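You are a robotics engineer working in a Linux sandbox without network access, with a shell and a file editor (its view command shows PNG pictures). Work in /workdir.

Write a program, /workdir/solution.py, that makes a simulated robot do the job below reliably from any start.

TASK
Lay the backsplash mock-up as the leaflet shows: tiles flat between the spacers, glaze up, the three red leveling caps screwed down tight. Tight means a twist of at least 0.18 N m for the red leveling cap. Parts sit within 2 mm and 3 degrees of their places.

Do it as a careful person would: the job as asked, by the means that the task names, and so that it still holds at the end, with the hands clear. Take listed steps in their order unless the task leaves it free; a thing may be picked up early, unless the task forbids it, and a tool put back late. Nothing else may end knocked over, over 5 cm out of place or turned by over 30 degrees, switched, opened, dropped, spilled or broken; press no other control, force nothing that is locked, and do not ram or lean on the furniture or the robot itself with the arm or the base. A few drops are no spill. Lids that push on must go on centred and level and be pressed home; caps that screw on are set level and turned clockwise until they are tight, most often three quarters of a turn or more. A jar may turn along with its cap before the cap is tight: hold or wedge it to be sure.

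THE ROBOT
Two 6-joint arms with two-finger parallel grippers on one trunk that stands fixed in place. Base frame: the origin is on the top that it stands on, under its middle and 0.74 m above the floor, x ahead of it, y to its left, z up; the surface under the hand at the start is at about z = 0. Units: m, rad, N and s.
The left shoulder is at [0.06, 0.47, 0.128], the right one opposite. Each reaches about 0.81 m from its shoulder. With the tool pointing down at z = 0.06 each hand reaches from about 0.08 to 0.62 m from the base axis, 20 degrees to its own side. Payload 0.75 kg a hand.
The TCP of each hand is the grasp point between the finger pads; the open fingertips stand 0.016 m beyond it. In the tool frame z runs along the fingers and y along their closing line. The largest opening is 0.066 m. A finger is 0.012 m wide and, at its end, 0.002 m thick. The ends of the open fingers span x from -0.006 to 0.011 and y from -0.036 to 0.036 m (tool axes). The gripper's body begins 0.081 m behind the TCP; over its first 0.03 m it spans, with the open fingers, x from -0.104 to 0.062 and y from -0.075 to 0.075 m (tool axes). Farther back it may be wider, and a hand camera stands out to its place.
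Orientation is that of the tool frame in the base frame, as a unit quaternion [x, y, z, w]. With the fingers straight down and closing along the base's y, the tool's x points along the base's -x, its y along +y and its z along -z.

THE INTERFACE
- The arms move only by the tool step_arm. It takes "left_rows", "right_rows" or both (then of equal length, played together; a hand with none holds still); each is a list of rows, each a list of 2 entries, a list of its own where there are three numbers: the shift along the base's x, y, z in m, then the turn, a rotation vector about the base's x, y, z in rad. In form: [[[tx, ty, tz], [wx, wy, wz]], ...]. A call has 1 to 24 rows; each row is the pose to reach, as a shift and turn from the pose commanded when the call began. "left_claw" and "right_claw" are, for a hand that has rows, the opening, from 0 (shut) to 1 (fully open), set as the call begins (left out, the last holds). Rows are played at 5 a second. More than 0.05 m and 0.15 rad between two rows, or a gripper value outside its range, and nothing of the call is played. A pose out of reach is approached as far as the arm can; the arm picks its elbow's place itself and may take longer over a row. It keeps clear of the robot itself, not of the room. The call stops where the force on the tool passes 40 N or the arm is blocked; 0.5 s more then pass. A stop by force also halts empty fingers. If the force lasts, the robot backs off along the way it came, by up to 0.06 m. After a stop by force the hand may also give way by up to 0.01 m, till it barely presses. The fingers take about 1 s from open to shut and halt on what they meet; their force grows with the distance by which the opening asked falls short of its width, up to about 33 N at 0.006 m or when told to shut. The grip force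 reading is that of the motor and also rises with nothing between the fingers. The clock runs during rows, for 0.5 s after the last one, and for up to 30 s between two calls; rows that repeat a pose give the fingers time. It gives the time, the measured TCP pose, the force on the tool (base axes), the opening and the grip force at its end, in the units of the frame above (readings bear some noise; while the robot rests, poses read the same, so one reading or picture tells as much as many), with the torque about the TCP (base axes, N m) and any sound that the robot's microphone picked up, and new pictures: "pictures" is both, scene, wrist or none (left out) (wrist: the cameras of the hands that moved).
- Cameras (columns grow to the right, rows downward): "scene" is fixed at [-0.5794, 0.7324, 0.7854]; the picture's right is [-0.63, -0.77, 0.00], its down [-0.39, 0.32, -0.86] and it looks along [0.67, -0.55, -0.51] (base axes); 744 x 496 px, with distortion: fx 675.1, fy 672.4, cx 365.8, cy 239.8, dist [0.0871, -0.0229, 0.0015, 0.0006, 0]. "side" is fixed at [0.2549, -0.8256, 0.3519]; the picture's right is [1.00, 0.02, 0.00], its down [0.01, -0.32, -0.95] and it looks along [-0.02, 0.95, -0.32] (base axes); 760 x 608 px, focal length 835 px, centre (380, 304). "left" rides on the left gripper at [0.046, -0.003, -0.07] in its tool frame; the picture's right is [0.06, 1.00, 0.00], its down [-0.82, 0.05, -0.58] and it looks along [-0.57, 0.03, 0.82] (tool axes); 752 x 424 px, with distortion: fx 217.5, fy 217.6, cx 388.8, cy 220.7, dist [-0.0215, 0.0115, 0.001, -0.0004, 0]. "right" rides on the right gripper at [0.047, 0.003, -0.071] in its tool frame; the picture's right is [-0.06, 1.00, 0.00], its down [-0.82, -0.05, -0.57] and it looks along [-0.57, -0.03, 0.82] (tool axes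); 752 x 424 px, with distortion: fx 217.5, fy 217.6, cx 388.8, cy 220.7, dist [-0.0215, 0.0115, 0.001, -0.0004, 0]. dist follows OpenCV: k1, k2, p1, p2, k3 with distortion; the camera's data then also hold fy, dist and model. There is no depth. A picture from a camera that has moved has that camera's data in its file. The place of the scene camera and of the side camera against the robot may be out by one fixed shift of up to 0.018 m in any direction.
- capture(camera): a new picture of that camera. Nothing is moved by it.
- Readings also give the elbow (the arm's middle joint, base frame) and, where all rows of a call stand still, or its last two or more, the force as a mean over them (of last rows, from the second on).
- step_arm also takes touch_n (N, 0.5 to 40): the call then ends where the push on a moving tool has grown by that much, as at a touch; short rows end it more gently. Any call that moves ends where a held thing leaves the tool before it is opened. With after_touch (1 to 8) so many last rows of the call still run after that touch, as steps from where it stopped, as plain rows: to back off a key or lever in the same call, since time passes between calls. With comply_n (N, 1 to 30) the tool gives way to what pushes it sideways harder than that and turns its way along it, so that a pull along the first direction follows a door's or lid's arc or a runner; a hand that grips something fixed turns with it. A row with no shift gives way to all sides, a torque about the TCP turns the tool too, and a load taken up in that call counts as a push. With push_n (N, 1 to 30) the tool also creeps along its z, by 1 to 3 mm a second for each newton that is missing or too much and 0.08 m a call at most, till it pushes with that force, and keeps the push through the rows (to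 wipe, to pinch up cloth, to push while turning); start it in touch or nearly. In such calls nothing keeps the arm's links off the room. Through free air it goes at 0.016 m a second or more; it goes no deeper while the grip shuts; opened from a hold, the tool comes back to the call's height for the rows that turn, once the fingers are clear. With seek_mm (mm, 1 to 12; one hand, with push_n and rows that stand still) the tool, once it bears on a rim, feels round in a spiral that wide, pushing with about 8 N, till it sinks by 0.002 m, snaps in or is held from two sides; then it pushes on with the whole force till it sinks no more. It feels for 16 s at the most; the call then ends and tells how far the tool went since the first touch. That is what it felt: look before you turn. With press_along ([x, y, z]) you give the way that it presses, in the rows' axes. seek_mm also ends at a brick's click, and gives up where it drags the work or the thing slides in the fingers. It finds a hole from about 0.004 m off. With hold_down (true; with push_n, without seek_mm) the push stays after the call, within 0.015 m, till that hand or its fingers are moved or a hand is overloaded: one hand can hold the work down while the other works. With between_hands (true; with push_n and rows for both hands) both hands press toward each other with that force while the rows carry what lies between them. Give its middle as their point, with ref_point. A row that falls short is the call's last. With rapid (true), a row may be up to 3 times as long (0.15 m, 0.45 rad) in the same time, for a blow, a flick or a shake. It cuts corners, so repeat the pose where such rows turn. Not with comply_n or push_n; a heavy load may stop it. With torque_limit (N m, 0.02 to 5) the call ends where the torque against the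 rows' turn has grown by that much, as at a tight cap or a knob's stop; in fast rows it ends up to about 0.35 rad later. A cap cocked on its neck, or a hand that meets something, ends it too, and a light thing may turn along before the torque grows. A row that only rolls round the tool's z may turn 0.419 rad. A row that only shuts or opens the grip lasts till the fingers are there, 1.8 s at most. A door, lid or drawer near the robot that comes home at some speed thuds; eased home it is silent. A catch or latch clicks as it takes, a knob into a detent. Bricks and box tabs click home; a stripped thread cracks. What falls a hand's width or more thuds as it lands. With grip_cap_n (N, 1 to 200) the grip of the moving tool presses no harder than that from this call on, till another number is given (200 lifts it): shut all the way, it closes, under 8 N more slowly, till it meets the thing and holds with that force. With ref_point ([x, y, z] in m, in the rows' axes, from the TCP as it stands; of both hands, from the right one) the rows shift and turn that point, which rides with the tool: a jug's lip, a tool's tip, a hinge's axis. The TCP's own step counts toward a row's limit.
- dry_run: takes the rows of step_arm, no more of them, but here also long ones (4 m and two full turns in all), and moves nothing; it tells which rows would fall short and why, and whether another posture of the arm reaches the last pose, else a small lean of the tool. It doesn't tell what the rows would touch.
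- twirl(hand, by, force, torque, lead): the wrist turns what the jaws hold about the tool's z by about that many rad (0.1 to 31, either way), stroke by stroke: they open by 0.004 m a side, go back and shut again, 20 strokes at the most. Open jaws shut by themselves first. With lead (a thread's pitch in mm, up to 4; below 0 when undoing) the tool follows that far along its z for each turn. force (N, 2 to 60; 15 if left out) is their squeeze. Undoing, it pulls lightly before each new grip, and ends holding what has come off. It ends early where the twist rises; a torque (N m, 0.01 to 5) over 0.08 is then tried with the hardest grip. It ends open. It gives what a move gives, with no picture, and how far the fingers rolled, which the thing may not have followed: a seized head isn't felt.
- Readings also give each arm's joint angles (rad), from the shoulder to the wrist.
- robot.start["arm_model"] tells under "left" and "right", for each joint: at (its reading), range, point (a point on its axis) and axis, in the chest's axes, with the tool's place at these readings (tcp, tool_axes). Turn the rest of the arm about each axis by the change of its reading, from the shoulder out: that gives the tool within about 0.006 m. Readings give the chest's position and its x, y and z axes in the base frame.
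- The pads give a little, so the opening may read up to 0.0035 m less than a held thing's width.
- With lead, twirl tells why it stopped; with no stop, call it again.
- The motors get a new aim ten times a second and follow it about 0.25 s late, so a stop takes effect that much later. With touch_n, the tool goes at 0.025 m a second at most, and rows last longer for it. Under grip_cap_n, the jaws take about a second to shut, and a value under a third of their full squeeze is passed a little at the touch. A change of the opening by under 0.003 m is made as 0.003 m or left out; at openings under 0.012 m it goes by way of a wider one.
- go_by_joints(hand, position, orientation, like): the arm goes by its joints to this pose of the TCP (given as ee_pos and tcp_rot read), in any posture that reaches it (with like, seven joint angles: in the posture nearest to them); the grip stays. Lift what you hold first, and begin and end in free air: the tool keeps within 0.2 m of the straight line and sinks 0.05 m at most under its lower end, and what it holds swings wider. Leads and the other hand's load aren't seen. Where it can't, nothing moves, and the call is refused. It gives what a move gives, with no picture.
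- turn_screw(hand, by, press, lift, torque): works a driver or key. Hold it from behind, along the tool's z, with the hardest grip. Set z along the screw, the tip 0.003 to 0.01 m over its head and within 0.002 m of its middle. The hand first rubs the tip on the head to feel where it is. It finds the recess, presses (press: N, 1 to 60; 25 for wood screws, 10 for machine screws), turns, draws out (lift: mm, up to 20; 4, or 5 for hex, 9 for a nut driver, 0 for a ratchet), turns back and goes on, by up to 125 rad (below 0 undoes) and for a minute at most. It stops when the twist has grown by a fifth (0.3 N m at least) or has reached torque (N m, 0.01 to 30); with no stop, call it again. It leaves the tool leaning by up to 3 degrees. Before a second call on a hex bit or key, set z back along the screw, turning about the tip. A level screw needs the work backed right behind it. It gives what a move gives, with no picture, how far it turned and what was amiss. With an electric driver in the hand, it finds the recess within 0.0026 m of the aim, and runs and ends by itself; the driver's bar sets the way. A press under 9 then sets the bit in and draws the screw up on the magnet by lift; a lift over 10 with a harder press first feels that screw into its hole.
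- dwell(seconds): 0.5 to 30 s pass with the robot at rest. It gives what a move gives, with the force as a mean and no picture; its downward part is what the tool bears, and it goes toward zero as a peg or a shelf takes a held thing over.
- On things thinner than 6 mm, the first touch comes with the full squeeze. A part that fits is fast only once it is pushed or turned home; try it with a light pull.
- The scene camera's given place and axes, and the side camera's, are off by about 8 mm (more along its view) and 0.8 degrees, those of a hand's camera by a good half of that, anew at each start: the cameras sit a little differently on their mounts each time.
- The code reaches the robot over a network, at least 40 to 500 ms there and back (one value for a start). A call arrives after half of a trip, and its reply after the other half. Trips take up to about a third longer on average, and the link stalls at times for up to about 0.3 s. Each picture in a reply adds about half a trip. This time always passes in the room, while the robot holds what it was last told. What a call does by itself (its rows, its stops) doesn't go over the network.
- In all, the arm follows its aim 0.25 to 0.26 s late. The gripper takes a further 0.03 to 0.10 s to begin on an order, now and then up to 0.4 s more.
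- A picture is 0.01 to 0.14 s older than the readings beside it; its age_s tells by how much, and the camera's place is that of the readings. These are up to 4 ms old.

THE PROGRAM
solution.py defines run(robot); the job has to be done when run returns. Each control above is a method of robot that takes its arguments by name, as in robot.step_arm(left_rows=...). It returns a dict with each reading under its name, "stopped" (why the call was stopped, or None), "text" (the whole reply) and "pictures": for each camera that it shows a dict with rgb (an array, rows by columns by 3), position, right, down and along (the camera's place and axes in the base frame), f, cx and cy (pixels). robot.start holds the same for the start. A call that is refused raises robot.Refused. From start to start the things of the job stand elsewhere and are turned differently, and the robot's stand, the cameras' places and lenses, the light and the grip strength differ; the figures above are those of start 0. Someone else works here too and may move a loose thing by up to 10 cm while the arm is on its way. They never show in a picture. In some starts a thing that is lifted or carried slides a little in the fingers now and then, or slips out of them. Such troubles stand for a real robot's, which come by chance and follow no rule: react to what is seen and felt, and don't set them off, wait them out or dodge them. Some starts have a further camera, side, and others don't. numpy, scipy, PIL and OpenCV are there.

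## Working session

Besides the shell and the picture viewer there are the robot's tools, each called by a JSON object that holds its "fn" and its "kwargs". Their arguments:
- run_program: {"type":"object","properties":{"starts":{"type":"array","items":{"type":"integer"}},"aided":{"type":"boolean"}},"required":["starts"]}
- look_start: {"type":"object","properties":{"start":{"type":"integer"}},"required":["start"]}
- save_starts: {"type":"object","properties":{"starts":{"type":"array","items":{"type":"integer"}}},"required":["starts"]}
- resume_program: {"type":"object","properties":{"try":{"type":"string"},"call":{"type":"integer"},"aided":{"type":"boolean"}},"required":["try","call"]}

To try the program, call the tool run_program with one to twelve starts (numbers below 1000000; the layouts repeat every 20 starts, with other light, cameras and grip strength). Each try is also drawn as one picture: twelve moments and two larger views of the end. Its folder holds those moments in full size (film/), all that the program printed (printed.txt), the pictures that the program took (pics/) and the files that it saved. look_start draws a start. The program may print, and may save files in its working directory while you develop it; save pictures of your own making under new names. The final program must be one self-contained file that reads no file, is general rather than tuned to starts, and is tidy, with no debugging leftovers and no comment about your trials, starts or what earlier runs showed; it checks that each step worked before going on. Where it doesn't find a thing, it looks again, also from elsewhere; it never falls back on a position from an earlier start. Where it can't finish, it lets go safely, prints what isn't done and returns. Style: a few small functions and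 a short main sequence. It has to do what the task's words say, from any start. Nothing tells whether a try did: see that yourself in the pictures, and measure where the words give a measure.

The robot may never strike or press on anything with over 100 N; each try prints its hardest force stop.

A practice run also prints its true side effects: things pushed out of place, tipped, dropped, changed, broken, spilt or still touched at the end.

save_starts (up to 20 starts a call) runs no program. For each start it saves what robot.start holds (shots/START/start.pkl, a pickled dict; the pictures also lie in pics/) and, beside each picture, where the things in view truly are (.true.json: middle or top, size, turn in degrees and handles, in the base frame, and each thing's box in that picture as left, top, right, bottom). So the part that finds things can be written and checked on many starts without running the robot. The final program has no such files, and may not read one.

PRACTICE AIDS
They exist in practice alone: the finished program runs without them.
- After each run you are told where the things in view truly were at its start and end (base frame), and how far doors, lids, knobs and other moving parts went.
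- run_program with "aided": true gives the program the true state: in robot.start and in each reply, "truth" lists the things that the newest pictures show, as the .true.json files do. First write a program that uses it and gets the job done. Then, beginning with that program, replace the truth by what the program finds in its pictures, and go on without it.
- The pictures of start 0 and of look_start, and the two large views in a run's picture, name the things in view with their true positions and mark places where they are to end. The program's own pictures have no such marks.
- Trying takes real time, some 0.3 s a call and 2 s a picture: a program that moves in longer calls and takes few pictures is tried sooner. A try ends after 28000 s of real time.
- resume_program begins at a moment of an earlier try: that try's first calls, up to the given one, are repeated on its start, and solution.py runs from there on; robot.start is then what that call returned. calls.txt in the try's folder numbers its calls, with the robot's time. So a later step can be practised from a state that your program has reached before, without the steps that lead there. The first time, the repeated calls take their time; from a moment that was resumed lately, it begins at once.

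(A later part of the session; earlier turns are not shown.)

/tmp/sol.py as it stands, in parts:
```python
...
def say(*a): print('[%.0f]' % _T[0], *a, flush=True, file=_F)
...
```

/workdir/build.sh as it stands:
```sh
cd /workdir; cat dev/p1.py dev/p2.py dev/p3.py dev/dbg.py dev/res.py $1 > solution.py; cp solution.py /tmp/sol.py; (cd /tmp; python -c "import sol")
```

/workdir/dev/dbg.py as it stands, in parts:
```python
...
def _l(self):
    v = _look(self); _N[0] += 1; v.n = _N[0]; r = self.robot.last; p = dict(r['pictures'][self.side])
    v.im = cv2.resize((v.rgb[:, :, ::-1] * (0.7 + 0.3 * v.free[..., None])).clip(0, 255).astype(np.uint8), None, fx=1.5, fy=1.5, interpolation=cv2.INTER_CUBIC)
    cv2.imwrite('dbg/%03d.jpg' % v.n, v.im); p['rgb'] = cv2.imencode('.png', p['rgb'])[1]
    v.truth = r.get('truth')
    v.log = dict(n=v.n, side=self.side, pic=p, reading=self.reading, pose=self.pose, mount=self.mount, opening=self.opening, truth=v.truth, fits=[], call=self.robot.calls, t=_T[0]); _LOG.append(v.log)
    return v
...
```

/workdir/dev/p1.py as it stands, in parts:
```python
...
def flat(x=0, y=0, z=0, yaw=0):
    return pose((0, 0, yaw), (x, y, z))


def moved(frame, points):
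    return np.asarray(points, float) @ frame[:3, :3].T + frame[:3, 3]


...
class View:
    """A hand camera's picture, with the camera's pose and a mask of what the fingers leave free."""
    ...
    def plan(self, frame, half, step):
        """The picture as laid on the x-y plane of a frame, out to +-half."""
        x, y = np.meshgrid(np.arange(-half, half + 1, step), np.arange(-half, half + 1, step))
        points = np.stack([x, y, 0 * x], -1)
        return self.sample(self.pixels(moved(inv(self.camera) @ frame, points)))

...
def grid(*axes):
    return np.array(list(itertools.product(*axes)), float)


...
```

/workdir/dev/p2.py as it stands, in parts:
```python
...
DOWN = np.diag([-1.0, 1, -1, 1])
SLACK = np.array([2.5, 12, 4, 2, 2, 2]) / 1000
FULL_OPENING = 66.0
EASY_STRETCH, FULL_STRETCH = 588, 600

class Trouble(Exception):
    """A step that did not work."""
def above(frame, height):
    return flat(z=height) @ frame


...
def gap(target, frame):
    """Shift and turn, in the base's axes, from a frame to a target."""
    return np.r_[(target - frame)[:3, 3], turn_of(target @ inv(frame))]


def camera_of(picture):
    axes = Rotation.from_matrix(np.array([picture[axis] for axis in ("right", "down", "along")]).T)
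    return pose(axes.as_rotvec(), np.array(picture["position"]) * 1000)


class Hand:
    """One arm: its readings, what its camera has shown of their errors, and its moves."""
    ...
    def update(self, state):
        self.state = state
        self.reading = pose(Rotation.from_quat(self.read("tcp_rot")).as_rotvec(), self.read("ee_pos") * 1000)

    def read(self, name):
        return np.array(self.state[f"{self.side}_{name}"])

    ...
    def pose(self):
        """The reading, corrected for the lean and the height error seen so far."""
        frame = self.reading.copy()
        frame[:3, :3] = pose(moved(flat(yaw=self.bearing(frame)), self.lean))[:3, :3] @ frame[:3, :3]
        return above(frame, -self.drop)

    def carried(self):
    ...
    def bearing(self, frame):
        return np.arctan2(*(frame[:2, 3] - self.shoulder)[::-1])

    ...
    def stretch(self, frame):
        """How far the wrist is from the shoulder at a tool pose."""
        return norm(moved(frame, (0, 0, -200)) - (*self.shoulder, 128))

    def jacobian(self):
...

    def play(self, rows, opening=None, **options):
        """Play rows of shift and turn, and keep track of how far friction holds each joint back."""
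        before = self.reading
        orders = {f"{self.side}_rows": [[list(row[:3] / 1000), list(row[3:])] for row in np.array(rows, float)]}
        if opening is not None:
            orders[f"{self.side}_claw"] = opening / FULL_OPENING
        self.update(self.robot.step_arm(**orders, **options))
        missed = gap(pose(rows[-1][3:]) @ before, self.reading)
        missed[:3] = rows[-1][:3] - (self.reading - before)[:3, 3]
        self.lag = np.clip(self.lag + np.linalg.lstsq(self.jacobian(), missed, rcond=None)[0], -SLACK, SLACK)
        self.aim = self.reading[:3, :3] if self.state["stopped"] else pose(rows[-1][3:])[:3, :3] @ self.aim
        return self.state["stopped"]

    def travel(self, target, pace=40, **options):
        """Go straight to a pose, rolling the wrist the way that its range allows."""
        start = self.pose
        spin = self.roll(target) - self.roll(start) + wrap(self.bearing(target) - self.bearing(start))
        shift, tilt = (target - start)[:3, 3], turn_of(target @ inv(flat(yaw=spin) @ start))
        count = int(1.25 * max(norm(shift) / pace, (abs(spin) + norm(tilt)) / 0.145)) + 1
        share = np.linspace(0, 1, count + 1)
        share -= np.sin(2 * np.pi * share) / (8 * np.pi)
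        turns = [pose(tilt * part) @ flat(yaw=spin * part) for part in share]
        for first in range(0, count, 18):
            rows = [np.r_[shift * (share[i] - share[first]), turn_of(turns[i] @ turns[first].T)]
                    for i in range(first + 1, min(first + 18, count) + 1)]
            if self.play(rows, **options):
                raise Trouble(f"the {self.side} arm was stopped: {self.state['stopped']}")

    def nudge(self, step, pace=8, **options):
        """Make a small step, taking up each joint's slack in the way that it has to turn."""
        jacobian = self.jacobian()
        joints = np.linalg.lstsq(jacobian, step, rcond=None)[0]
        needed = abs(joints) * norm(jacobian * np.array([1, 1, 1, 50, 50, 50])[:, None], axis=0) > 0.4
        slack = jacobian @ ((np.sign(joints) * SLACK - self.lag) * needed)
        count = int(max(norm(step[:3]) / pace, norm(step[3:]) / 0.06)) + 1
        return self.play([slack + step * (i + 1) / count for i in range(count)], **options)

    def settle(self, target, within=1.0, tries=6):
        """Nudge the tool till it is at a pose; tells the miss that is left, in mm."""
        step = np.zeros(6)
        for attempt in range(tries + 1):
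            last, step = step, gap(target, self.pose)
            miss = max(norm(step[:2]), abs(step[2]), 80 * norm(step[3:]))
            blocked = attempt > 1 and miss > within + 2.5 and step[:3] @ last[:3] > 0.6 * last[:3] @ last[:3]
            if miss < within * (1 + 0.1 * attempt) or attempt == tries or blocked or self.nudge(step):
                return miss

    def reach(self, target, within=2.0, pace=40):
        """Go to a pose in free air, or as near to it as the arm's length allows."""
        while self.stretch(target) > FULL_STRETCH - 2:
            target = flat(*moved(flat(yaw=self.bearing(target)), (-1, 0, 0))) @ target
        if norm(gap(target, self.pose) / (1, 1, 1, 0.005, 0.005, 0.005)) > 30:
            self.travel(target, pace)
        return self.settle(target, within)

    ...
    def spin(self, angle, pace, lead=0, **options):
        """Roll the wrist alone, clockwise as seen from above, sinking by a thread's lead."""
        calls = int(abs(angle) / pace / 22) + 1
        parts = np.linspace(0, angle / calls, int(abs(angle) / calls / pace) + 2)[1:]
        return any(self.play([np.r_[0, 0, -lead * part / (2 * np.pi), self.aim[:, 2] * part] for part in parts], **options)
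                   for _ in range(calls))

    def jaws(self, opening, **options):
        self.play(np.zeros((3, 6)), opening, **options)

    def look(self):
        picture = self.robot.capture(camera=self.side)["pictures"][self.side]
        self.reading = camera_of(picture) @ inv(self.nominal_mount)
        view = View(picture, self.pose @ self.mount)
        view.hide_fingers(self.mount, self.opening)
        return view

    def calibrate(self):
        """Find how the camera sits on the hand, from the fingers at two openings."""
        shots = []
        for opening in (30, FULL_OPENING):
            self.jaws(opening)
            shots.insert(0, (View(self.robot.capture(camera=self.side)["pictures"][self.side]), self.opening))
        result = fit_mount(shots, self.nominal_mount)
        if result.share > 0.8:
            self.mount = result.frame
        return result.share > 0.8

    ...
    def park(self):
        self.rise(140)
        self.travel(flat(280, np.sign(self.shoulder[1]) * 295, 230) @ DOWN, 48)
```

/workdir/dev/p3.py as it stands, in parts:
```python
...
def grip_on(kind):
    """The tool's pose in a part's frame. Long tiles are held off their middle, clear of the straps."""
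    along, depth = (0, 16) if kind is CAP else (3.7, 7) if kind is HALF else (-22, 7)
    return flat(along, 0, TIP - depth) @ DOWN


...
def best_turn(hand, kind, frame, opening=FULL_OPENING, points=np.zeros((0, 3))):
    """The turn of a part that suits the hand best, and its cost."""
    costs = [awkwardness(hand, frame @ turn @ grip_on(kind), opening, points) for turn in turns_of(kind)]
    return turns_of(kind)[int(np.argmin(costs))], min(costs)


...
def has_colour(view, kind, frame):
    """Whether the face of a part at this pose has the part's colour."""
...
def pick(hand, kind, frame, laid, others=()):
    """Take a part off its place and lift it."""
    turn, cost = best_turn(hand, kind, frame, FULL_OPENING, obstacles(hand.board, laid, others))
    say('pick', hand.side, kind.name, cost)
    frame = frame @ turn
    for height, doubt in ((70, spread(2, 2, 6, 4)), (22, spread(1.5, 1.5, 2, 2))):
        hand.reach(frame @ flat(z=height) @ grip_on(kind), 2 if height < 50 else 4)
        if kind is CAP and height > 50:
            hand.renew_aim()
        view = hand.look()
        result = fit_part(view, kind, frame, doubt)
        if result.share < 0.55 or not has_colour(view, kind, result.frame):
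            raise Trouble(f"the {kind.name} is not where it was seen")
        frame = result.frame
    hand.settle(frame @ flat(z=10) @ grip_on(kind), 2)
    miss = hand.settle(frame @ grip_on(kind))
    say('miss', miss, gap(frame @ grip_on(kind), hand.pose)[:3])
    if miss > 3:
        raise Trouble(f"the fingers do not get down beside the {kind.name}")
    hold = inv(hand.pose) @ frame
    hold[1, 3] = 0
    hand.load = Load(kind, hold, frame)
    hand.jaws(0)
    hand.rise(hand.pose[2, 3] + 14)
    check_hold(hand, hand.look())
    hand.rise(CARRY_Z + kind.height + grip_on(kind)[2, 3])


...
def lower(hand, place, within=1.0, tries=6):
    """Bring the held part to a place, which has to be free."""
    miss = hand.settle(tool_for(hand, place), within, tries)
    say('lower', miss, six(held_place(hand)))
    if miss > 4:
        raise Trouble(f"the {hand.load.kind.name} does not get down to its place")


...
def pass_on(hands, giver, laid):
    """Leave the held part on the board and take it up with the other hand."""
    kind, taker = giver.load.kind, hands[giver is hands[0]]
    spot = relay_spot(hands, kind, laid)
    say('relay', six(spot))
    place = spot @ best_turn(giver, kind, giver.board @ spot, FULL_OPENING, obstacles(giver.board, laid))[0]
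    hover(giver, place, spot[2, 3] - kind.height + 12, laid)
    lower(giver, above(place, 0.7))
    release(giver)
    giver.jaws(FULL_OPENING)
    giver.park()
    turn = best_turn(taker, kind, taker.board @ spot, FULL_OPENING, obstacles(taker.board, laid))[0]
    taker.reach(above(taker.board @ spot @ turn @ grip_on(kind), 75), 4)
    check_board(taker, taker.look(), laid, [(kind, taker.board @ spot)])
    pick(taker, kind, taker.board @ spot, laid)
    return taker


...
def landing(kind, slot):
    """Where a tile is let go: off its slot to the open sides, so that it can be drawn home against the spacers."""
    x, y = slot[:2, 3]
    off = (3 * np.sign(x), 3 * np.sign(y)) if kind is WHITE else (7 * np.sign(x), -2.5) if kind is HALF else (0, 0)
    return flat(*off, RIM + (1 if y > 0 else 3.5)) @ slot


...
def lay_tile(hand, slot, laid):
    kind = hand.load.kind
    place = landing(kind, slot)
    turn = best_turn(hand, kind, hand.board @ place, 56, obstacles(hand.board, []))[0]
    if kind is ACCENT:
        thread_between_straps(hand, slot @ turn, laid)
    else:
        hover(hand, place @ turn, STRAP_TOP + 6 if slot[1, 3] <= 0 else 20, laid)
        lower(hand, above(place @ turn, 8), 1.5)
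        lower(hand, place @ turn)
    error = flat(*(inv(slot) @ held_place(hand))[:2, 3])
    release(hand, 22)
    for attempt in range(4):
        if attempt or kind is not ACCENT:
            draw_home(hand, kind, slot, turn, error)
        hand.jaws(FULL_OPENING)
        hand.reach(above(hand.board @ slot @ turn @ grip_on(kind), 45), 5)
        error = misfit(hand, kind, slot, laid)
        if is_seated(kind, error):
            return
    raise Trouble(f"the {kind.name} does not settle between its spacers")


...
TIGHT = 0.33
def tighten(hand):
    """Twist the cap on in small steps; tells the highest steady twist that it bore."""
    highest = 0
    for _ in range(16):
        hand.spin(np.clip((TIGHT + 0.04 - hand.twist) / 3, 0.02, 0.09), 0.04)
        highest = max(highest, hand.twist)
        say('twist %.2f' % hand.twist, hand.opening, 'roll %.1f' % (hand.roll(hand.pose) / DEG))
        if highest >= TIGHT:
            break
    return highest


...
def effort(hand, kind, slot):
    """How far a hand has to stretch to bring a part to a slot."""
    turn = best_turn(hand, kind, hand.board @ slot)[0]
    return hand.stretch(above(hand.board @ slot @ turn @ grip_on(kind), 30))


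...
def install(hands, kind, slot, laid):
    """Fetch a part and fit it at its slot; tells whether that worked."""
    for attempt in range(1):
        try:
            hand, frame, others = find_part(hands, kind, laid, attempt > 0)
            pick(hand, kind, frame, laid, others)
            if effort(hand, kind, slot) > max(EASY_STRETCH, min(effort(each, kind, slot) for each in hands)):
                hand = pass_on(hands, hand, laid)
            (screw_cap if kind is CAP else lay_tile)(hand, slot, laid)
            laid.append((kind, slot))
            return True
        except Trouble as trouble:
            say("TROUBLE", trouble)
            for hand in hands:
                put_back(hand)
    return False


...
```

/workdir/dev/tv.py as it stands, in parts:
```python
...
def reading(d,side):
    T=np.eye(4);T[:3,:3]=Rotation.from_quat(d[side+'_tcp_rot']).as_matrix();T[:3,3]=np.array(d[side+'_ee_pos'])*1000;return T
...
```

```bash
cd /workdir; python - <<'E'
s=open('dev/p2.py').read()
s=s.replace("SLACK = np.array([2.5, 12, 4, 2, 2, 2]) / 1000","SLACK = np.array([2.5, 15, 7, 2, 2.5, 2.5]) / 1000\nWEIGHT = np.array([1, 1, 0.6, 70, 70, 80])")
s=s.replace("EASY_STRETCH, FULL_STRETCH = 588, 600","EASY_STRETCH, FULL_STRETCH = 575, 600")
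s=s.replace("""        return norm(moved(frame, (0, 0, -200)) - (*self.shoulder, 128))
""","""        wrist = frame[:3, 3] - 200 * self.leaning(frame).T @ frame[:3, 2]
        return norm(wrist - (*self.shoulder, 128 - self.drop))
""")
s=s.replace("""        frame[:3, :3] = pose(moved(flat(yaw=self.bearing(frame)), self.lean))[:3, :3] @ frame[:3, :3]
        return above(frame, -self.drop)
""","""        frame[:3, :3] = self.leaning(frame) @ frame[:3, :3]
        return above(frame, -self.drop)

    def leaning(self, frame):
        return pose(moved(flat(yaw=self.bearing(frame)), self.lean))[:3, :3]
""")
a=s.index("    def play("); b=s.index("    def travel(")
s=s[:a]+'''    def play(self, rows, opening=None, **options):
        """Play rows of shift and turn, and keep track of how far friction holds each joint back."""
        rows, before, first = np.array(rows, float), self.reading, self.jacobian()
        orders = {f"{self.side}_rows": [[list(row[:3] / 1000), list(row[3:])] for row in rows]}
        if opening is not None:
            orders[f"{self.side}_claw"] = opening / FULL_OPENING
        self.update(self.robot.step_arm(**orders, **options))
        last, stopped = self.jacobian(), self.state["stopped"]
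        if norm(rows[-1] * WEIGHT) > 45:
            for share, step in zip(np.linspace(0, 1, len(rows)), np.diff(rows, axis=0, prepend=0)):
                self.lag = np.clip(self.lag + solve(first + share * (last - first), step), -SLACK, SLACK)
        else:
            missed = np.r_[rows[-1, :3] - gap(self.reading, before)[:3], gap(pose(rows[-1, 3:]) @ before, self.reading)[3:]]
            self.lag = np.clip(solve(last, first @ self.lag + missed), -SLACK, SLACK)
        self.aim = pose(rows[-1, 3:])[:3, :3] @ self.aim
        if stopped:
            self.aim, self.lag = self.reading[:3, :3], np.zeros(6)
        return stopped

'''+s[b:]
a=s.index("    def nudge("); b=s.index("    def reach(")
s=s[:a]+'''    def nudge(self, step, pace=8, **options):
        """Make a small step. A joint has to take up its slack first, which is never exact: so spare those that help little."""
        jacobian, plans = self.jacobian(), []
        effect = jacobian * WEIGHT[:, None]
        for used in grid(*[(0, 1)] * 6)[1:]:
            joints = solve(effect * used, step * WEIGHT) * used
            slack = (np.sign(joints) * SLACK - self.lag) * used
            error = np.r_[effect @ joints - step * WEIGHT, (0.1 * effect * slack).ravel()]
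            plans.append((norm(error), jacobian @ slack, jacobian @ joints))
        _, slack, step = min(plans, key=lambda plan: plan[0])
        count = int(max(norm(step[:3]) / pace, norm(step[3:]) / 0.06)) + 1
        return self.play([slack + step * min(1, (i + 1) / count) for i in range(count + 1)], **options)

    def settle(self, target, within=1.0, tries=6):
        """Nudge the tool till it is at a pose or is blocked; tells the miss that is left, in mm."""
        step = np.zeros(6)
        for attempt in range(tries + 1):
            last, step = step, gap(target, self.pose)
            error = step * WEIGHT
            miss = max(norm(error[:2]), abs(error[2]), norm(error[3:]))
            blocked = attempt > 1 and miss > within + 2 and step[:3] @ last[:3] > 0.7 * last[:3] @ last[:3]
            if miss < within * (1 + 0.1 * attempt) or attempt == tries or blocked or self.nudge(step):
                return miss

'''+s[b:]
s=s.replace("while self.stretch(target) > FULL_STRETCH - 2:","while self.stretch(target) > FULL_STRETCH - 5:")
s=s.replace('''        picture = self.robot.capture(camera=self.side)["pictures"][self.side]
        self.reading = camera_of(picture) @ inv(self.nominal_mount)
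        view = View(picture, self.pose @ self.mount)
''','''        self.play(np.zeros((1, 6)), pictures="wrist")
        view = View(self.state["pictures"][self.side], self.pose @ self.mount)
''')
s=s.replace('''            self.jaws(opening)
            shots.insert(0, (View(self.robot.capture(camera=self.side)["pictures"][self.side]), self.opening))
''','''            self.play(np.zeros((5, 6)), opening, pictures="wrist")
            shots.insert(0, (View(self.state["pictures"][self.side]), self.opening))
''')
s=s.replace('''def camera_of(picture):''','''def solve(matrix, vector):
    return np.linalg.lstsq(matrix, vector, rcond=None)[0]


def camera_of(picture):''')
open('dev/p2.py','w').write(s)
E
cat > dev/e21.py <<'E'
def old_nudge(self, step, pace=8, **options):
    jacobian = self.jacobian(); joints = solve(jacobian, step)
    needed = abs(joints) * norm(jacobian * np.array([1, 1, 1, 50, 50, 50])[:, None], axis=0) > 0.4
    slack = jacobian @ ((np.sign(joints) * SLACK - self.lag) * needed)
    count = int(max(norm(step[:3]) / pace, norm(step[3:]) / 0.06)) + 1
    return self.play([slack + step * min(1, (i + 1) / count) for i in range(count + 1)], **options)
def job(robot):
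    h = Hand(robot, 'left'); o = Hand(robot, 'right'); o.park(); new = Hand.nudge
    for x, y in ((300, 40), (345, -20)):
      h.travel(flat(x, y, 110) @ DOWN, 48); centre = h.pose
      for name, f in (('old', old_nudge), ('new', new)):
        Hand.nudge = f; rng = np.random.default_rng(1); N = []; E = []; F = []; G = []
        for i in range(24):
            target = pose(rng.normal(0, .006, 3)) @ centre; target[:3, 3] = centre[:3, 3] + rng.normal(0, 2, 3) + (0, 0, -15 * (i % 2))
            c = robot.calls; h.nudge(gap(target, h.pose)); F.append(gap(target, h.pose)[:3]); E.append(h.settle(target, 0.8)); N.append(robot.calls - c); G.append(gap(target, h.pose)[:3])
        say(name, 'st%.0f' % h.stretch(centre), 'first', np.sqrt(np.mean(np.square(F), 0)), 'n %.1f' % np.mean(N), max(N), 'miss', np.percentile(E, [50, 90, 100]), 'final', np.sqrt(np.mean(np.square(G), 0)))
_run = job
E
sh build.sh dev/e21.py
```

```text
(no output)
```

{"fn": "run_program", "kwargs": {"starts": [4], "aided": true}}

```text
start 4: the program ran to its end; ended at 429 s after 310 calls; force stops 0; side effects: none; picture: runs/018_start4/film.png
truly, at the start (base frame, m): tile backer board middle [0.31, 0.003, 0.032], turned -89.0 degrees; white field tile middle [0.274, 0.369, 0.021], turned -88.0 degrees; white field tile middle [0.277, 0.237, 0.021], turned -88.0 degrees; white field tile middle [0.359, 0.239, 0.021], turned -88.0 degrees; white field tile middle [0.437, 0.373, 0.021], turned -88.0 degrees; green accent tile middle [0.355, 0.371, 0.021], turned -88.0 degrees; green half tile middle [0.4, -0.236, 0.021], turned -113.0 degrees; green half tile middle [0.38, -0.323, 0.021], turned -90.0 degrees; red leveling cap middle [0.277, -0.212, 0.026], turned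 -153.0 degrees; red leveling cap middle [0.302, -0.292, 0.026], turned -47.0 degrees; red leveling cap middle [0.295, -0.352, 0.026], turned -90.0 degrees; black accent tile middle [0.441, 0.241, 0.021], turned -88.0 degrees; small tile carrier middle [0.34, -0.28, 0.008], turned -90.0 degrees; wide tile carrier middle [0.357, 0.305, 0.008], turned -88.0 degrees; tile leaflet middle [0.601, 0.049, 0.133], turned -91.0 degrees; orange crew t-shirt middle [0.557, -0.418, 0.044], its own corners (two of the hem, then the upper outer ends) [[0.463, -0.425, 0.003], [0.567, -0.399, 0.002], [0.476, -0.546, 0.012], [0.488, -0.358, 0.001]], the middle of its top edge [0.667, -0.449, 0.005], 12% lying open
truly, at the end (base frame, m): tile backer board middle [0.31, 0.003, 0.032], turned -89.0 degrees; white field tile middle [0.274, 0.369, 0.021], turned -88.0 degrees; white field tile middle [0.277, 0.237, 0.021], turned -88.0 degrees; white field tile middle [0.359, 0.239, 0.021], turned -88.0 degrees; white field tile middle [0.437, 0.373, 0.021], turned -88.0 degrees; green accent tile middle [0.355, 0.371, 0.021], turned -88.0 degrees; green half tile middle [0.4, -0.236, 0.021], turned -113.0 degrees; green half tile middle [0.38, -0.323, 0.021], turned -90.0 degrees; red leveling cap middle [0.277, -0.212, 0.026], turned -153.0 degrees; red leveling cap middle [0.302, -0.292, 0.026], turned -47.0 degrees; red leveling cap middle [0.295, -0.352, 0.026], turned -90.0 degrees; small tile carrier middle [0.34, -0.28, 0.008], turned -90.0 degrees; tile leaflet middle [0.601, 0.049, 0.133], turned -91.0 degrees; black accent tile middle [0.441, 0.241, 0.021], turned -88.0 degrees; wide tile carrier middle [0.357, 0.305, 0.008], turned -88.0 degrees; orange crew t-shirt middle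 [0.557, -0.418, 0.044], its own corners (two of the hem, then the upper outer ends) [[0.463, -0.425, 0.003], [0.567, -0.399, 0.002], [0.476, -0.546, 0.012], [0.488, -0.358, 0.001]], the middle of its top edge [0.667, -0.449, 0.005], 12% lying open
```

```bash
cd /workdir; cat runs/018_start4/say.txt
```

```text
[86] old st521 first [0.8 0.9 1.1] n 2.5 4 miss [0.7 0.9 1.0] final [0.4 0.4 1.0]
[171] new st521 first [0.7 1.1 1.0] n 2.5 4 miss [0.6 0.9 1.0] final [0.4 0.4 0.8]
[300] old st597 first [0.9 1.0 2.5] n 3.9 7 miss [0.8 1.2 2.5] final [0.5 0.5 1.4]
[428] new st597 first [0.8 1.1 3.5] n 3.9 7 miss [0.8 1.2 5.1] final [0.6 0.5 2.1]
[428] real 338 cpu 3
```

```bash
cd /workdir; python - <<'E'
s=open('dev/p2.py').read()
a=s.index("    def nudge("); b=s.index("    def settle(")
s=s[:a]+'''    def nudge(self, step, pace=8):
        """Make a small step, taking up each joint's slack in the way that it has to turn."""
        jacobian = self.jacobian()
        joints = solve(jacobian, step)
        needed = abs(joints) * norm(jacobian * np.array([1, 1, 1, 50, 50, 50])[:, None], axis=0) > 0.4
        slack = jacobian @ ((np.sign(joints) * SLACK - self.lag) * needed)
        count = int(max(norm(step[:3]) / pace, norm(step[3:]) / 0.06)) + 1
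        return self.play([slack + step * min(1, (i + 1) / count) for i in range(count + 1)])

'''+s[b:]
open('dev/p2.py','w').write(s)
s=open('dev/p3.py').read()
s=s.replace("""    say('pick', hand.side, kind.name, cost)
""","""    say('pick', hand.side, kind.name, cost)
    if cost >= 100:
        raise Trouble(f"the fingers have no room at the {kind.name}")
""")
s=s.replace("if result.share < 0.55 or not has_colour(view, kind, result.frame):","if result.share < 0.6:")
s=s.replace("lower(giver, above(place, 0.7))","lower(giver, above(place, 2), 1.3)")
s=s.replace("RIM + (1 if y > 0 else 3.5)","RIM + (2 if y > 0 else 3.5)")
s=s.replace("hand.spin(np.clip((TIGHT + 0.04 - hand.twist) / 3, 0.02, 0.09), 0.04)","hand.spin(np.clip((TIGHT + 0.04 - hand.twist) / 5, 0.015, 0.06), 0.04)").replace("for _ in range(16):","for _ in range(24):")
s=s.replace("""    turn = best_turn(hand, kind, hand.board @ slot)[0]
    return hand.stretch(above(hand.board @ slot @ turn @ grip_on(kind), 30))
""","""    return hand.stretch(above(hand.board @ slot @ DOWN, 20))
""")
s=s.replace("> max(EASY_STRETCH, min(effort(each, kind, slot) for each in hands)):","> max(EASY_STRETCH, min(effort(each, kind, slot) for each in hands) + 8):")
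s=s.replace("for attempt in range(1):\n        try:","for attempt in range(2):\n        try:").replace("    for attempt in range(4):\n        if attempt or","    for attempt in range(6):\n        if attempt or")
open('dev/p3.py','w').write(s)
s=open('dev/dbg.py').read()
s=s.replace("p = dict(r['pictures'][self.side])","p = dict(self.state['pictures'][self.side])").replace("v.truth = r.get('truth')","v.truth = self.state.get('truth')")
open('dev/dbg.py','w').write(s)
E
sh build.sh
```

```text
(no output)
```

{"fn": "run_program", "kwargs": {"starts": [1,3,5,8,10,12,17,19], "aided": true}}

```text
start 1: the program ran to its end; ended at 992 s after 543 calls; force stops 0; side effects: none; picture: runs/019_start1/film.png
truly, at the start (base frame, m): tile backer board middle [0.329, 0.011, 0.032], turned -93.0 degrees; white field tile middle [0.268, 0.366, 0.021], turned -90.0 degrees; white field tile middle [0.268, 0.234, 0.021], turned -90.0 degrees; white field tile middle [0.35, 0.234, 0.021], turned -90.0 degrees; white field tile middle [0.432, 0.366, 0.021], turned -90.0 degrees; green accent tile middle [0.35, 0.366, 0.021], turned -90.0 degrees; green half tile middle [0.374, -0.253, 0.021], turned -97.0 degrees; green half tile middle [0.364, -0.339, 0.021], turned -97.0 degrees; red leveling cap middle [0.293, -0.215, 0.026], turned -97.0 degrees; red leveling cap middle [0.284, -0.286, 0.026], turned -97.0 degrees; red leveling cap middle [0.276, -0.357, 0.026], turned -97.0 degrees; black accent tile middle [0.432, 0.234, 0.021], turned -90.0 degrees; wide tile carrier middle [0.35, 0.3, 0.008], turned -90.0 degrees; tile leaflet middle [0.583, 0.024, 0.133], turned -90.0 degrees; small tile carrier middle [0.329, -0.291, 0.008], turned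 -97.0 degrees; orange crew t-shirt middle [0.557, -0.418, 0.044], its own corners (two of the hem, then the upper outer ends) [[0.463, -0.425, 0.003], [0.567, -0.399, 0.002], [0.476, -0.546, 0.012], [0.488, -0.358, 0.001]], the middle of its top edge [0.667, -0.449, 0.005], 12% lying open
truly, at the end (base frame, m): tile backer board middle [0.329, 0.011, 0.032], turned -93.0 degrees; white field tile middle [0.286, 0.064, 0.035], turned -93.0 degrees; white field tile middle [0.387, 0.06, 0.035], turned -93.0 degrees; white field tile middle [0.383, -0.042, 0.035], turned 87.0 degrees; white field tile middle [0.281, -0.038, 0.035], turned -93.0 degrees; green accent tile middle [0.334, 0.011, 0.035], turned -93.0 degrees; green half tile middle [0.337, 0.087, 0.035], turned 87.0 degrees; green half tile middle [0.331, -0.065, 0.035], turned -92.0 degrees; red leveling cap middle [0.311, 0.063, 0.056], turned 57.0 degrees; red leveling cap middle [0.359, 0.01, 0.056], turned 89.0 degrees; red leveling cap middle [0.272, -0.315, 0.026], turned -94.0 degrees; small tile carrier middle [0.329, -0.291, 0.008], turned -97.0 degrees; black accent tile middle [0.432, 0.234, 0.021], turned -90.0 degrees; wide tile carrier middle [0.35, 0.3, 0.008], turned -90.0 degrees; tile leaflet middle [0.583, 0.024, 0.133], turned -90.0 degrees; orange crew t-shirt middle [0.557, -0.418, 0.044], its own corners (two of the hem, then the upper outer ends) [[0.463, -0.425, 0.003], [0.567, -0.399, 0.002], [0.476, -0.546, 0.012], [0.488, -0.358, 0.001]], the middle of its top edge [0.667, -0.449, 0.005], 12% lying open
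not done

start 3: the program ran to its end; ended at 259 s after 159 calls; force stops 0; side effects: none; picture: runs/019_start3/film.png
truly, at the start (base frame, m): tile backer board middle [0.352, 0.003, 0.032], turned -83.0 degrees; white field tile middle [0.268, 0.366, 0.021], turned -90.0 degrees; white field tile middle [0.268, 0.234, 0.021], turned -90.0 degrees; white field tile middle [0.35, 0.234, 0.021], turned -90.0 degrees; white field tile middle [0.432, 0.366, 0.021], turned -90.0 degrees; green accent tile middle [0.35, 0.366, 0.021], turned -90.0 degrees; green half tile middle [0.349, -0.238, 0.021], turned 118.0 degrees; green half tile middle [0.385, -0.331, 0.021], turned -79.0 degrees; red leveling cap middle [0.278, -0.235, 0.026], turned -79.0 degrees; red leveling cap middle [0.293, -0.305, 0.026], turned -79.0 degrees; red leveling cap middle [0.324, -0.361, 0.026], turned -15.0 degrees; small tile carrier middle [0.337, -0.296, 0.008], turned -79.0 degrees; black accent tile middle [0.432, 0.234, 0.021], turned -90.0 degrees; wide tile carrier middle [0.35, 0.3, 0.008], turned -90.0 degrees; tile leaflet middle [0.605, -0.019, 0.133], turned -91.0 degrees; orange crew t-shirt middle [0.557, -0.418, 0.044], its own corners (two of the hem, then the upper outer ends) [[0.463, -0.425, 0.003], [0.567, -0.399, 0.002], [0.476, -0.546, 0.012], [0.488, -0.358, 0.001]], the middle of its top edge [0.667, -0.449, 0.005], 12% lying open
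truly, at the end (base frame, m): tile backer board middle [0.352, 0.002, 0.032], turned -83.0 degrees; white field tile middle [0.268, 0.366, 0.021], turned -90.0 degrees; white field tile middle [0.268, 0.234, 0.021], turned -90.0 degrees; white field tile middle [0.414, -0.041, 0.035], turned 97.0 degrees; white field tile middle [0.432, 0.366, 0.021], turned -90.0 degrees; green accent tile middle [0.35, 0.366, 0.021], turned -90.0 degrees; green half tile middle [0.349, -0.238, 0.021], turned 118.0 degrees; green half tile middle [0.385, -0.331, 0.021], turned -79.0 degrees; red leveling cap middle [0.278, -0.235, 0.026], turned -79.0 degrees; red leveling cap middle [0.293, -0.305, 0.026], turned -79.0 degrees; red leveling cap middle [0.324, -0.361, 0.026], turned -15.0 degrees; tile leaflet middle [0.605, -0.019, 0.133], turned -91.0 degrees; wide tile carrier middle [0.35, 0.3, 0.008], turned -90.0 degrees; black accent tile middle [0.432, 0.234, 0.021], turned -90.0 degrees; small tile carrier middle [0.337, -0.296, 0.008], turned -79.0 degrees; orange crew t-shirt middle [0.557, -0.418, 0.044], its own corners (two of the hem, then the upper outer ends) [[0.463, -0.425, 0.003], [0.567, -0.399, 0.002], [0.476, -0.546, 0.012], [0.488, -0.358, 0.001]], the middle of its top edge [0.667, -0.449, 0.005], 12% lying open
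not done

start 5: the program ran to its end; ended at 909 s after 573 calls; force stops 0; side effects: none; picture: runs/019_start5/film.png
truly, at the start (base frame, m): tile backer board middle [0.295, -0.005, 0.032], turned 169.0 degrees; white field tile middle [0.276, 0.366, 0.021], turned -90.0 degrees; white field tile middle [0.276, 0.234, 0.021], turned -90.0 degrees; white field tile middle [0.358, 0.234, 0.021], turned -90.0 degrees; white field tile middle [0.44, 0.367, 0.021], turned -90.0 degrees; green accent tile middle [0.358, 0.366, 0.021], turned -90.0 degrees; green half tile middle [0.352, -0.262, 0.021], turned -80.0 degrees; green half tile middle [0.376, -0.335, 0.021], turned -151.0 degrees; red leveling cap middle [0.263, -0.249, 0.026], turned -80.0 degrees; red leveling cap middle [0.286, -0.302, 0.026], turned 159.0 degrees; red leveling cap middle [0.289, -0.39, 0.026], turned -80.0 degrees; small tile carrier middle [0.32, -0.312, 0.008], turned -80.0 degrees; black accent tile middle [0.44, 0.235, 0.021], turned -90.0 degrees; orange crew t-shirt middle [0.557, -0.418, 0.044], its own corners (two of the hem, then the upper outer ends) [[0.463, -0.425, 0.003], [0.567, -0.399, 0.002], [0.476, -0.546, 0.012], [0.488, -0.358, 0.001]], the middle of its top edge [0.667, -0.449, 0.005], 12% lying open; tile leaflet middle [0.601, 0.023, 0.133], turned -88.0 degrees; wide tile carrier middle [0.358, 0.3, 0.008], turned -90.0 degrees
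truly, at the end (base frame, m): tile backer board middle [0.292, -0.007, 0.032], turned 171.0 degrees; white field tile middle [0.35, 0.03, 0.035], turned 170.0 degrees; white field tile middle [0.333, -0.07, 0.035], turned -9.0 degrees; white field tile middle [0.232, -0.054, 0.035], turned -10.0 degrees; white field tile middle [0.249, 0.046, 0.035], turned 171.0 degrees; green accent tile middle [0.291, -0.012, 0.035], turned -10.0 degrees; green half tile middle [0.366, -0.025, 0.035], turned -99.0 degrees; green half tile middle [0.216, 0.0, 0.035], turned 170.0 degrees; red leveling cap middle [0.346, 0.005, 0.056], turned 130.0 degrees; red leveling cap middle [0.245, 0.022, 0.056], turned -20.0 degrees; red leveling cap middle [0.287, -0.037, 0.056], turned 99.0 degrees; wide tile carrier middle [0.358, 0.3, 0.008], turned -90.0 degrees; small tile carrier middle [0.32, -0.312, 0.008], turned -80.0 degrees; black accent tile middle [0.44, 0.235, 0.021], turned -90.0 degrees; orange crew t-shirt middle [0.557, -0.418, 0.044], its own corners (two of the hem, then the upper outer ends) [[0.463, -0.425, 0.003], [0.567, -0.399, 0.002], [0.476, -0.546, 0.012], [0.488, -0.358, 0.001]], the middle of its top edge [0.667, -0.449, 0.005], 12% lying open; tile leaflet middle [0.601, 0.023, 0.133], turned -88.0 degrees

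start 8: the program ran to its end; ended at 1368 s after 738 calls; force stops 0; side effects: none; picture: runs/019_start8/film.png
truly, at the start (base frame, m): tile backer board middle [0.311, 0.004, 0.032], turned -168.0 degrees; white field tile middle [0.27, 0.364, 0.021], turned -87.0 degrees; white field tile middle [0.277, 0.232, 0.021], turned -87.0 degrees; white field tile middle [0.359, 0.237, 0.021], turned -87.0 degrees; white field tile middle [0.433, 0.374, 0.021], turned -87.0 degrees; green accent tile middle [0.351, 0.369, 0.021], turned -87.0 degrees; green half tile middle [0.379, -0.231, 0.021], turned -105.0 degrees; green half tile middle [0.376, -0.321, 0.021], turned -81.0 degrees; red leveling cap middle [0.274, -0.22, 0.026], turned -81.0 degrees; red leveling cap middle [0.285, -0.292, 0.026], turned -81.0 degrees; red leveling cap middle [0.297, -0.363, 0.026], turned -81.0 degrees; small tile carrier middle [0.33, -0.285, 0.008], turned -81.0 degrees; black accent tile middle [0.441, 0.242, 0.021], turned -87.0 degrees; wide tile carrier middle [0.355, 0.303, 0.008], turned -87.0 degrees; tile leaflet middle [0.605, -0.016, 0.133], turned -88.0 degrees; orange crew t-shirt middle [0.557, -0.418, 0.044], its own corners (two of the hem, then the upper outer ends) [[0.463, -0.425, 0.003], [0.567, -0.399, 0.002], [0.476, -0.546, 0.012], [0.488, -0.358, 0.001]], the middle of its top edge [0.667, -0.449, 0.005], 12% lying open
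truly, at the end (base frame, m): tile backer board middle [0.308, 0.003, 0.032], turned -168.0 degrees; white field tile middle [0.349, 0.058, 0.035], turned -168.0 degrees; white field tile middle [0.37, -0.041, 0.035], turned 11.0 degrees; white field tile middle [0.27, -0.062, 0.035], turned 12.0 degrees; white field tile middle [0.25, 0.038, 0.035], turned -168.0 degrees; green accent tile middle [0.309, -0.001, 0.035], turned 12.0 degrees; green half tile middle [0.384, 0.014, 0.035], turned 102.0 degrees; green half tile middle [0.235, -0.017, 0.035], turned -79.0 degrees; red leveling cap middle [0.354, 0.034, 0.056], turned 122.0 degrees; red leveling cap middle [0.254, 0.013, 0.056], turned 101.0 degrees; red leveling cap middle [0.314, -0.027, 0.056], turned 86.0 degrees; wide tile carrier middle [0.353, 0.303, 0.008], turned -86.0 degrees; small tile carrier middle [0.33, -0.285, 0.008], turned -81.0 degrees; black accent tile middle [0.44, 0.243, 0.021], turned -86.0 degrees; orange crew t-shirt middle [0.557, -0.418, 0.044], its own corners (two of the hem, then the upper outer ends) [[0.463, -0.425, 0.003], [0.567, -0.399, 0.002], [0.476, -0.546, 0.012], [0.488, -0.358, 0.001]], the middle of its top edge [0.667, -0.449, 0.005], 12% lying open; tile leaflet middle [0.605, -0.016, 0.133], turned -88.0 degrees

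start 10: the program ran to its end; ended at 1374 s after 722 calls; force stops 0; side effects: none; picture: runs/019_start10/film.png
truly, at the start (base frame, m): tile backer board middle [0.334, 0.006, 0.032], turned 2.0 degrees; white field tile middle [0.268, 0.366, 0.021], turned -90.0 degrees; white field tile middle [0.268, 0.234, 0.021], turned -90.0 degrees; white field tile middle [0.35, 0.234, 0.021], turned -90.0 degrees; white field tile middle [0.432, 0.366, 0.021], turned -90.0 degrees; green accent tile middle [0.35, 0.366, 0.021], turned -90.0 degrees; green half tile middle [0.392, -0.232, 0.021], turned 15.0 degrees; green half tile middle [0.391, -0.307, 0.021], turned -81.0 degrees; red leveling cap middle [0.29, -0.206, 0.026], turned -81.0 degrees; red leveling cap middle [0.301, -0.277, 0.026], turned -81.0 degrees; red leveling cap middle [0.311, -0.348, 0.026], turned -81.0 degrees; black accent tile middle [0.432, 0.234, 0.021], turned -90.0 degrees; wide tile carrier middle [0.35, 0.3, 0.008], turned -90.0 degrees; small tile carrier middle [0.345, -0.271, 0.008], turned -81.0 degrees; tile leaflet middle [0.619, -0.003, 0.133], turned -89.0 degrees; orange crew t-shirt middle [0.557, -0.418, 0.044], its own corners (two of the hem, then the upper outer ends) [[0.463, -0.425, 0.003], [0.567, -0.399, 0.002], [0.476, -0.546, 0.012], [0.488, -0.358, 0.001]], the middle of its top edge [0.667, -0.449, 0.005], 12% lying open
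truly, at the end (base frame, m): tile backer board middle [0.333, 0.006, 0.032], turned 3.0 degrees; white field tile middle [0.284, -0.042, 0.035], turned 2.0 degrees; white field tile middle [0.28, 0.059, 0.035], turned 3.0 degrees; white field tile middle [0.381, 0.064, 0.035], turned 3.0 degrees; white field tile middle [0.386, -0.038, 0.035], turned -177.0 degrees; green accent tile middle [0.332, 0.01, 0.035], turned 3.0 degrees; green half tile middle [0.409, 0.014, 0.035], turned -87.0 degrees; green half tile middle [0.257, 0.007, 0.035], turned -87.0 degrees; red leveling cap middle [0.331, 0.036, 0.056], turned 39.0 degrees; red leveling cap middle [0.385, -0.013, 0.056], turned 87.0 degrees; red leveling cap middle [0.283, -0.017, 0.056], turned 91.0 degrees; wide tile carrier middle [0.349, 0.3, 0.008], turned -90.0 degrees; small tile carrier middle [0.349, -0.268, 0.008], turned -83.0 degrees; black accent tile middle [0.431, 0.234, 0.021], turned -90.0 degrees; orange crew t-shirt middle [0.557, -0.418, 0.044], its own corners (two of the hem, then the upper outer ends) [[0.463, -0.425, 0.003], [0.567, -0.399, 0.002], [0.476, -0.546, 0.012], [0.488, -0.358, 0.001]], the middle of its top edge [0.667, -0.449, 0.005], 12% lying open

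start 12: the program ran to its end; ended at 1053 s after 660 calls; force stops 0; side effects: none; picture: runs/019_start12/film.png
truly, at the start (base frame, m): tile backer board middle [0.331, -0.009, 0.032], turned 173.0 degrees; white field tile middle [0.267, 0.36, 0.021], turned -88.0 degrees; white field tile middle [0.271, 0.228, 0.021], turned -88.0 degrees; white field tile middle [0.353, 0.231, 0.021], turned -88.0 degrees; white field tile middle [0.431, 0.365, 0.021], turned -88.0 degrees; green accent tile middle [0.349, 0.363, 0.021], turned -88.0 degrees; green half tile middle [0.368, -0.237, 0.021], turned -88.0 degrees; green half tile middle [0.371, -0.323, 0.021], turned -88.0 degrees; red leveling cap middle [0.283, -0.21, 0.026], turned -88.0 degrees; red leveling cap middle [0.285, -0.282, 0.026], turned -88.0 degrees; red leveling cap middle [0.286, -0.354, 0.026], turned -88.0 degrees; small tile carrier middle [0.33, -0.281, 0.008], turned -88.0 degrees; black accent tile middle [0.435, 0.233, 0.021], turned -88.0 degrees; wide tile carrier middle [0.351, 0.297, 0.008], turned -88.0 degrees; tile leaflet middle [0.606, 0.02, 0.133], turned -91.0 degrees; orange crew t-shirt middle [0.557, -0.418, 0.044], its own corners (two of the hem, then the upper outer ends) [[0.463, -0.425, 0.003], [0.567, -0.399, 0.002], [0.476, -0.546, 0.012], [0.488, -0.358, 0.001]], the middle of its top edge [0.667, -0.449, 0.005], 12% lying open
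truly, at the end (base frame, m): tile backer board middle [0.328, -0.011, 0.032], turned 174.0 degrees; white field tile middle [0.384, 0.029, 0.035], turned 174.0 degrees; white field tile middle [0.373, -0.072, 0.035], turned -6.0 degrees; white field tile middle [0.272, -0.062, 0.035], turned -6.0 degrees; white field tile middle [0.283, 0.04, 0.035], turned 174.0 degrees; green accent tile middle [0.328, -0.016, 0.035], turned -6.0 degrees; green half tile middle [0.404, -0.024, 0.035], turned -6.0 degrees; green half tile middle [0.252, -0.008, 0.035], turned -96.0 degrees; red leveling cap middle [0.381, 0.004, 0.056], turned 37.0 degrees; red leveling cap middle [0.28, 0.015, 0.056], turned 75.0 degrees; red leveling cap middle [0.325, -0.041, 0.056], turned 83.0 degrees; wide tile carrier middle [0.351, 0.297, 0.008], turned -88.0 degrees; small tile carrier middle [0.33, -0.281, 0.008], turned -88.0 degrees; black accent tile middle [0.435, 0.233, 0.021], turned -88.0 degrees; orange crew t-shirt middle [0.557, -0.418, 0.044], its own corners (two of the hem, then the upper outer ends) [[0.463, -0.425, 0.003], [0.567, -0.399, 0.002], [0.476, -0.546, 0.012], [0.488, -0.358, 0.001]], the middle of its top edge [0.667, -0.449, 0.005], 12% lying open; tile leaflet middle [0.606, 0.02, 0.133], turned -91.0 degrees

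start 17: the program ran to its end; ended at 595 s after 332 calls; force stops 0; side effects: none; picture: runs/019_start17/film.png
truly, at the start (base frame, m): tile backer board middle [0.29, -0.046, 0.032], turned -19.0 degrees; white field tile middle [0.262, 0.317, 0.021], turned -87.0 degrees; white field tile middle [0.269, 0.185, 0.021], turned -87.0 degrees; white field tile middle [0.351, 0.189, 0.021], turned -87.0 degrees; white field tile middle [0.426, 0.325, 0.021], turned -87.0 degrees; green accent tile middle [0.344, 0.321, 0.021], turned -87.0 degrees; green half tile middle [0.39, -0.291, 0.021], turned -92.0 degrees; green half tile middle [0.379, -0.362, 0.021], turned -62.0 degrees; red leveling cap middle [0.306, -0.259, 0.026], turned -92.0 degrees; red leveling cap middle [0.289, -0.341, 0.026], turned 48.0 degrees; red leveling cap middle [0.301, -0.403, 0.026], turned -92.0 degrees; black accent tile middle [0.433, 0.194, 0.021], turned -87.0 degrees; wide tile carrier middle [0.347, 0.255, 0.008], turned -87.0 degrees; small tile carrier middle [0.348, -0.332, 0.008], turned -92.0 degrees; tile leaflet middle [0.612, -0.073, 0.133], turned -94.0 degrees; orange crew t-shirt middle [0.557, -0.468, 0.044], its own corners (two of the hem, then the upper outer ends) [[0.463, -0.475, 0.003], [0.567, -0.449, 0.002], [0.476, -0.596, 0.012], [0.488, -0.408, 0.001]], the middle of its top edge [0.667, -0.499, 0.005], 12% lying open
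truly, at the end (base frame, m): tile backer board middle [0.29, -0.046, 0.032], turned -19.0 degrees; white field tile middle [0.262, 0.317, 0.021], turned -87.0 degrees; white field tile middle [0.26, 0.023, 0.035], turned -19.0 degrees; white field tile middle [0.356, -0.009, 0.035], turned -19.0 degrees; white field tile middle [0.426, 0.325, 0.021], turned -87.0 degrees; green accent tile middle [0.292, -0.041, 0.035], turned 161.0 degrees; green half tile middle [0.364, -0.065, 0.035], turned -19.0 degrees; green half tile middle [0.219, -0.017, 0.035], turned -109.0 degrees; red leveling cap middle [0.306, -0.259, 0.026], turned -92.0 degrees; red leveling cap middle [0.289, -0.341, 0.026], turned 48.0 degrees; red leveling cap middle [0.301, -0.403, 0.026], turned -92.0 degrees; wide tile carrier middle [0.347, 0.255, 0.008], turned -87.0 degrees; black accent tile middle [0.433, 0.194, 0.021], turned -87.0 degrees; small tile carrier middle [0.348, -0.332, 0.008], turned -92.0 degrees; tile leaflet middle [0.612, -0.073, 0.133], turned -94.0 degrees
not done

start 19: the program ran to its end; ended at 1176 s after 619 calls; force stops 0; side effects: none; picture: runs/019_start19/film.png
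truly, at the start (base frame, m): tile backer board middle [0.32, -0.043, 0.032], turned -85.0 degrees; white field tile middle [0.263, 0.319, 0.021], turned -90.0 degrees; white field tile middle [0.263, 0.187, 0.021], turned -90.0 degrees; white field tile middle [0.345, 0.187, 0.021], turned -90.0 degrees; white field tile middle [0.427, 0.319, 0.021], turned -90.0 degrees; green accent tile middle [0.345, 0.319, 0.021], turned -90.0 degrees; green half tile middle [0.385, -0.289, 0.021], turned -89.0 degrees; green half tile middle [0.386, -0.375, 0.021], turned -89.0 degrees; red leveling cap middle [0.316, -0.248, 0.026], turned -123.0 degrees; red leveling cap middle [0.301, -0.334, 0.026], turned -89.0 degrees; red leveling cap middle [0.308, -0.425, 0.026], turned 7.0 degrees; black accent tile middle [0.427, 0.187, 0.021], turned -90.0 degrees; small tile carrier middle [0.346, -0.333, 0.008], turned -89.0 degrees; wide tile carrier middle [0.345, 0.253, 0.008], turned -90.0 degrees; tile leaflet middle [0.607, -0.005, 0.133], turned -94.0 degrees; orange crew t-shirt middle [0.557, -0.468, 0.044], its own corners (two of the hem, then the upper outer ends) [[0.463, -0.475, 0.003], [0.567, -0.449, 0.002], [0.476, -0.596, 0.012], [0.488, -0.408, 0.001]], the middle of its top edge [0.667, -0.499, 0.005], 12% lying open
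truly, at the end (base frame, m): tile backer board middle [0.316, -0.047, 0.032], turned -85.0 degrees; white field tile middle [0.266, -0.001, 0.035], turned -85.0 degrees; white field tile middle [0.367, 0.009, 0.035], turned -85.0 degrees; white field tile middle [0.377, -0.093, 0.035], turned 95.0 degrees; white field tile middle [0.275, -0.103, 0.035], turned 95.0 degrees; green accent tile middle [0.321, -0.047, 0.035], turned 95.0 degrees; green half tile middle [0.314, 0.03, 0.035], turned -85.0 degrees; green half tile middle [0.328, -0.123, 0.035], turned -175.0 degrees; red leveling cap middle [0.291, 0.001, 0.056], turned 56.0 degrees; red leveling cap middle [0.346, -0.045, 0.056], turned 79.0 degrees; red leveling cap middle [0.3, -0.1, 0.056], turned -155.0 degrees; wide tile carrier middle [0.344, 0.253, 0.008], turned -90.0 degrees; small tile carrier middle [0.346, -0.333, 0.008], turned -89.0 degrees; black accent tile middle [0.426, 0.187, 0.021], turned -90.0 degrees; orange crew t-shirt middle [0.557, -0.468, 0.044], its own corners (two of the hem, then the upper outer ends) [[0.463, -0.475, 0.003], [0.567, -0.449, 0.002], [0.476, -0.596, 0.012], [0.488, -0.408, 0.001]], the middle of its top edge [0.667, -0.499, 0.005], 12% lying open
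```

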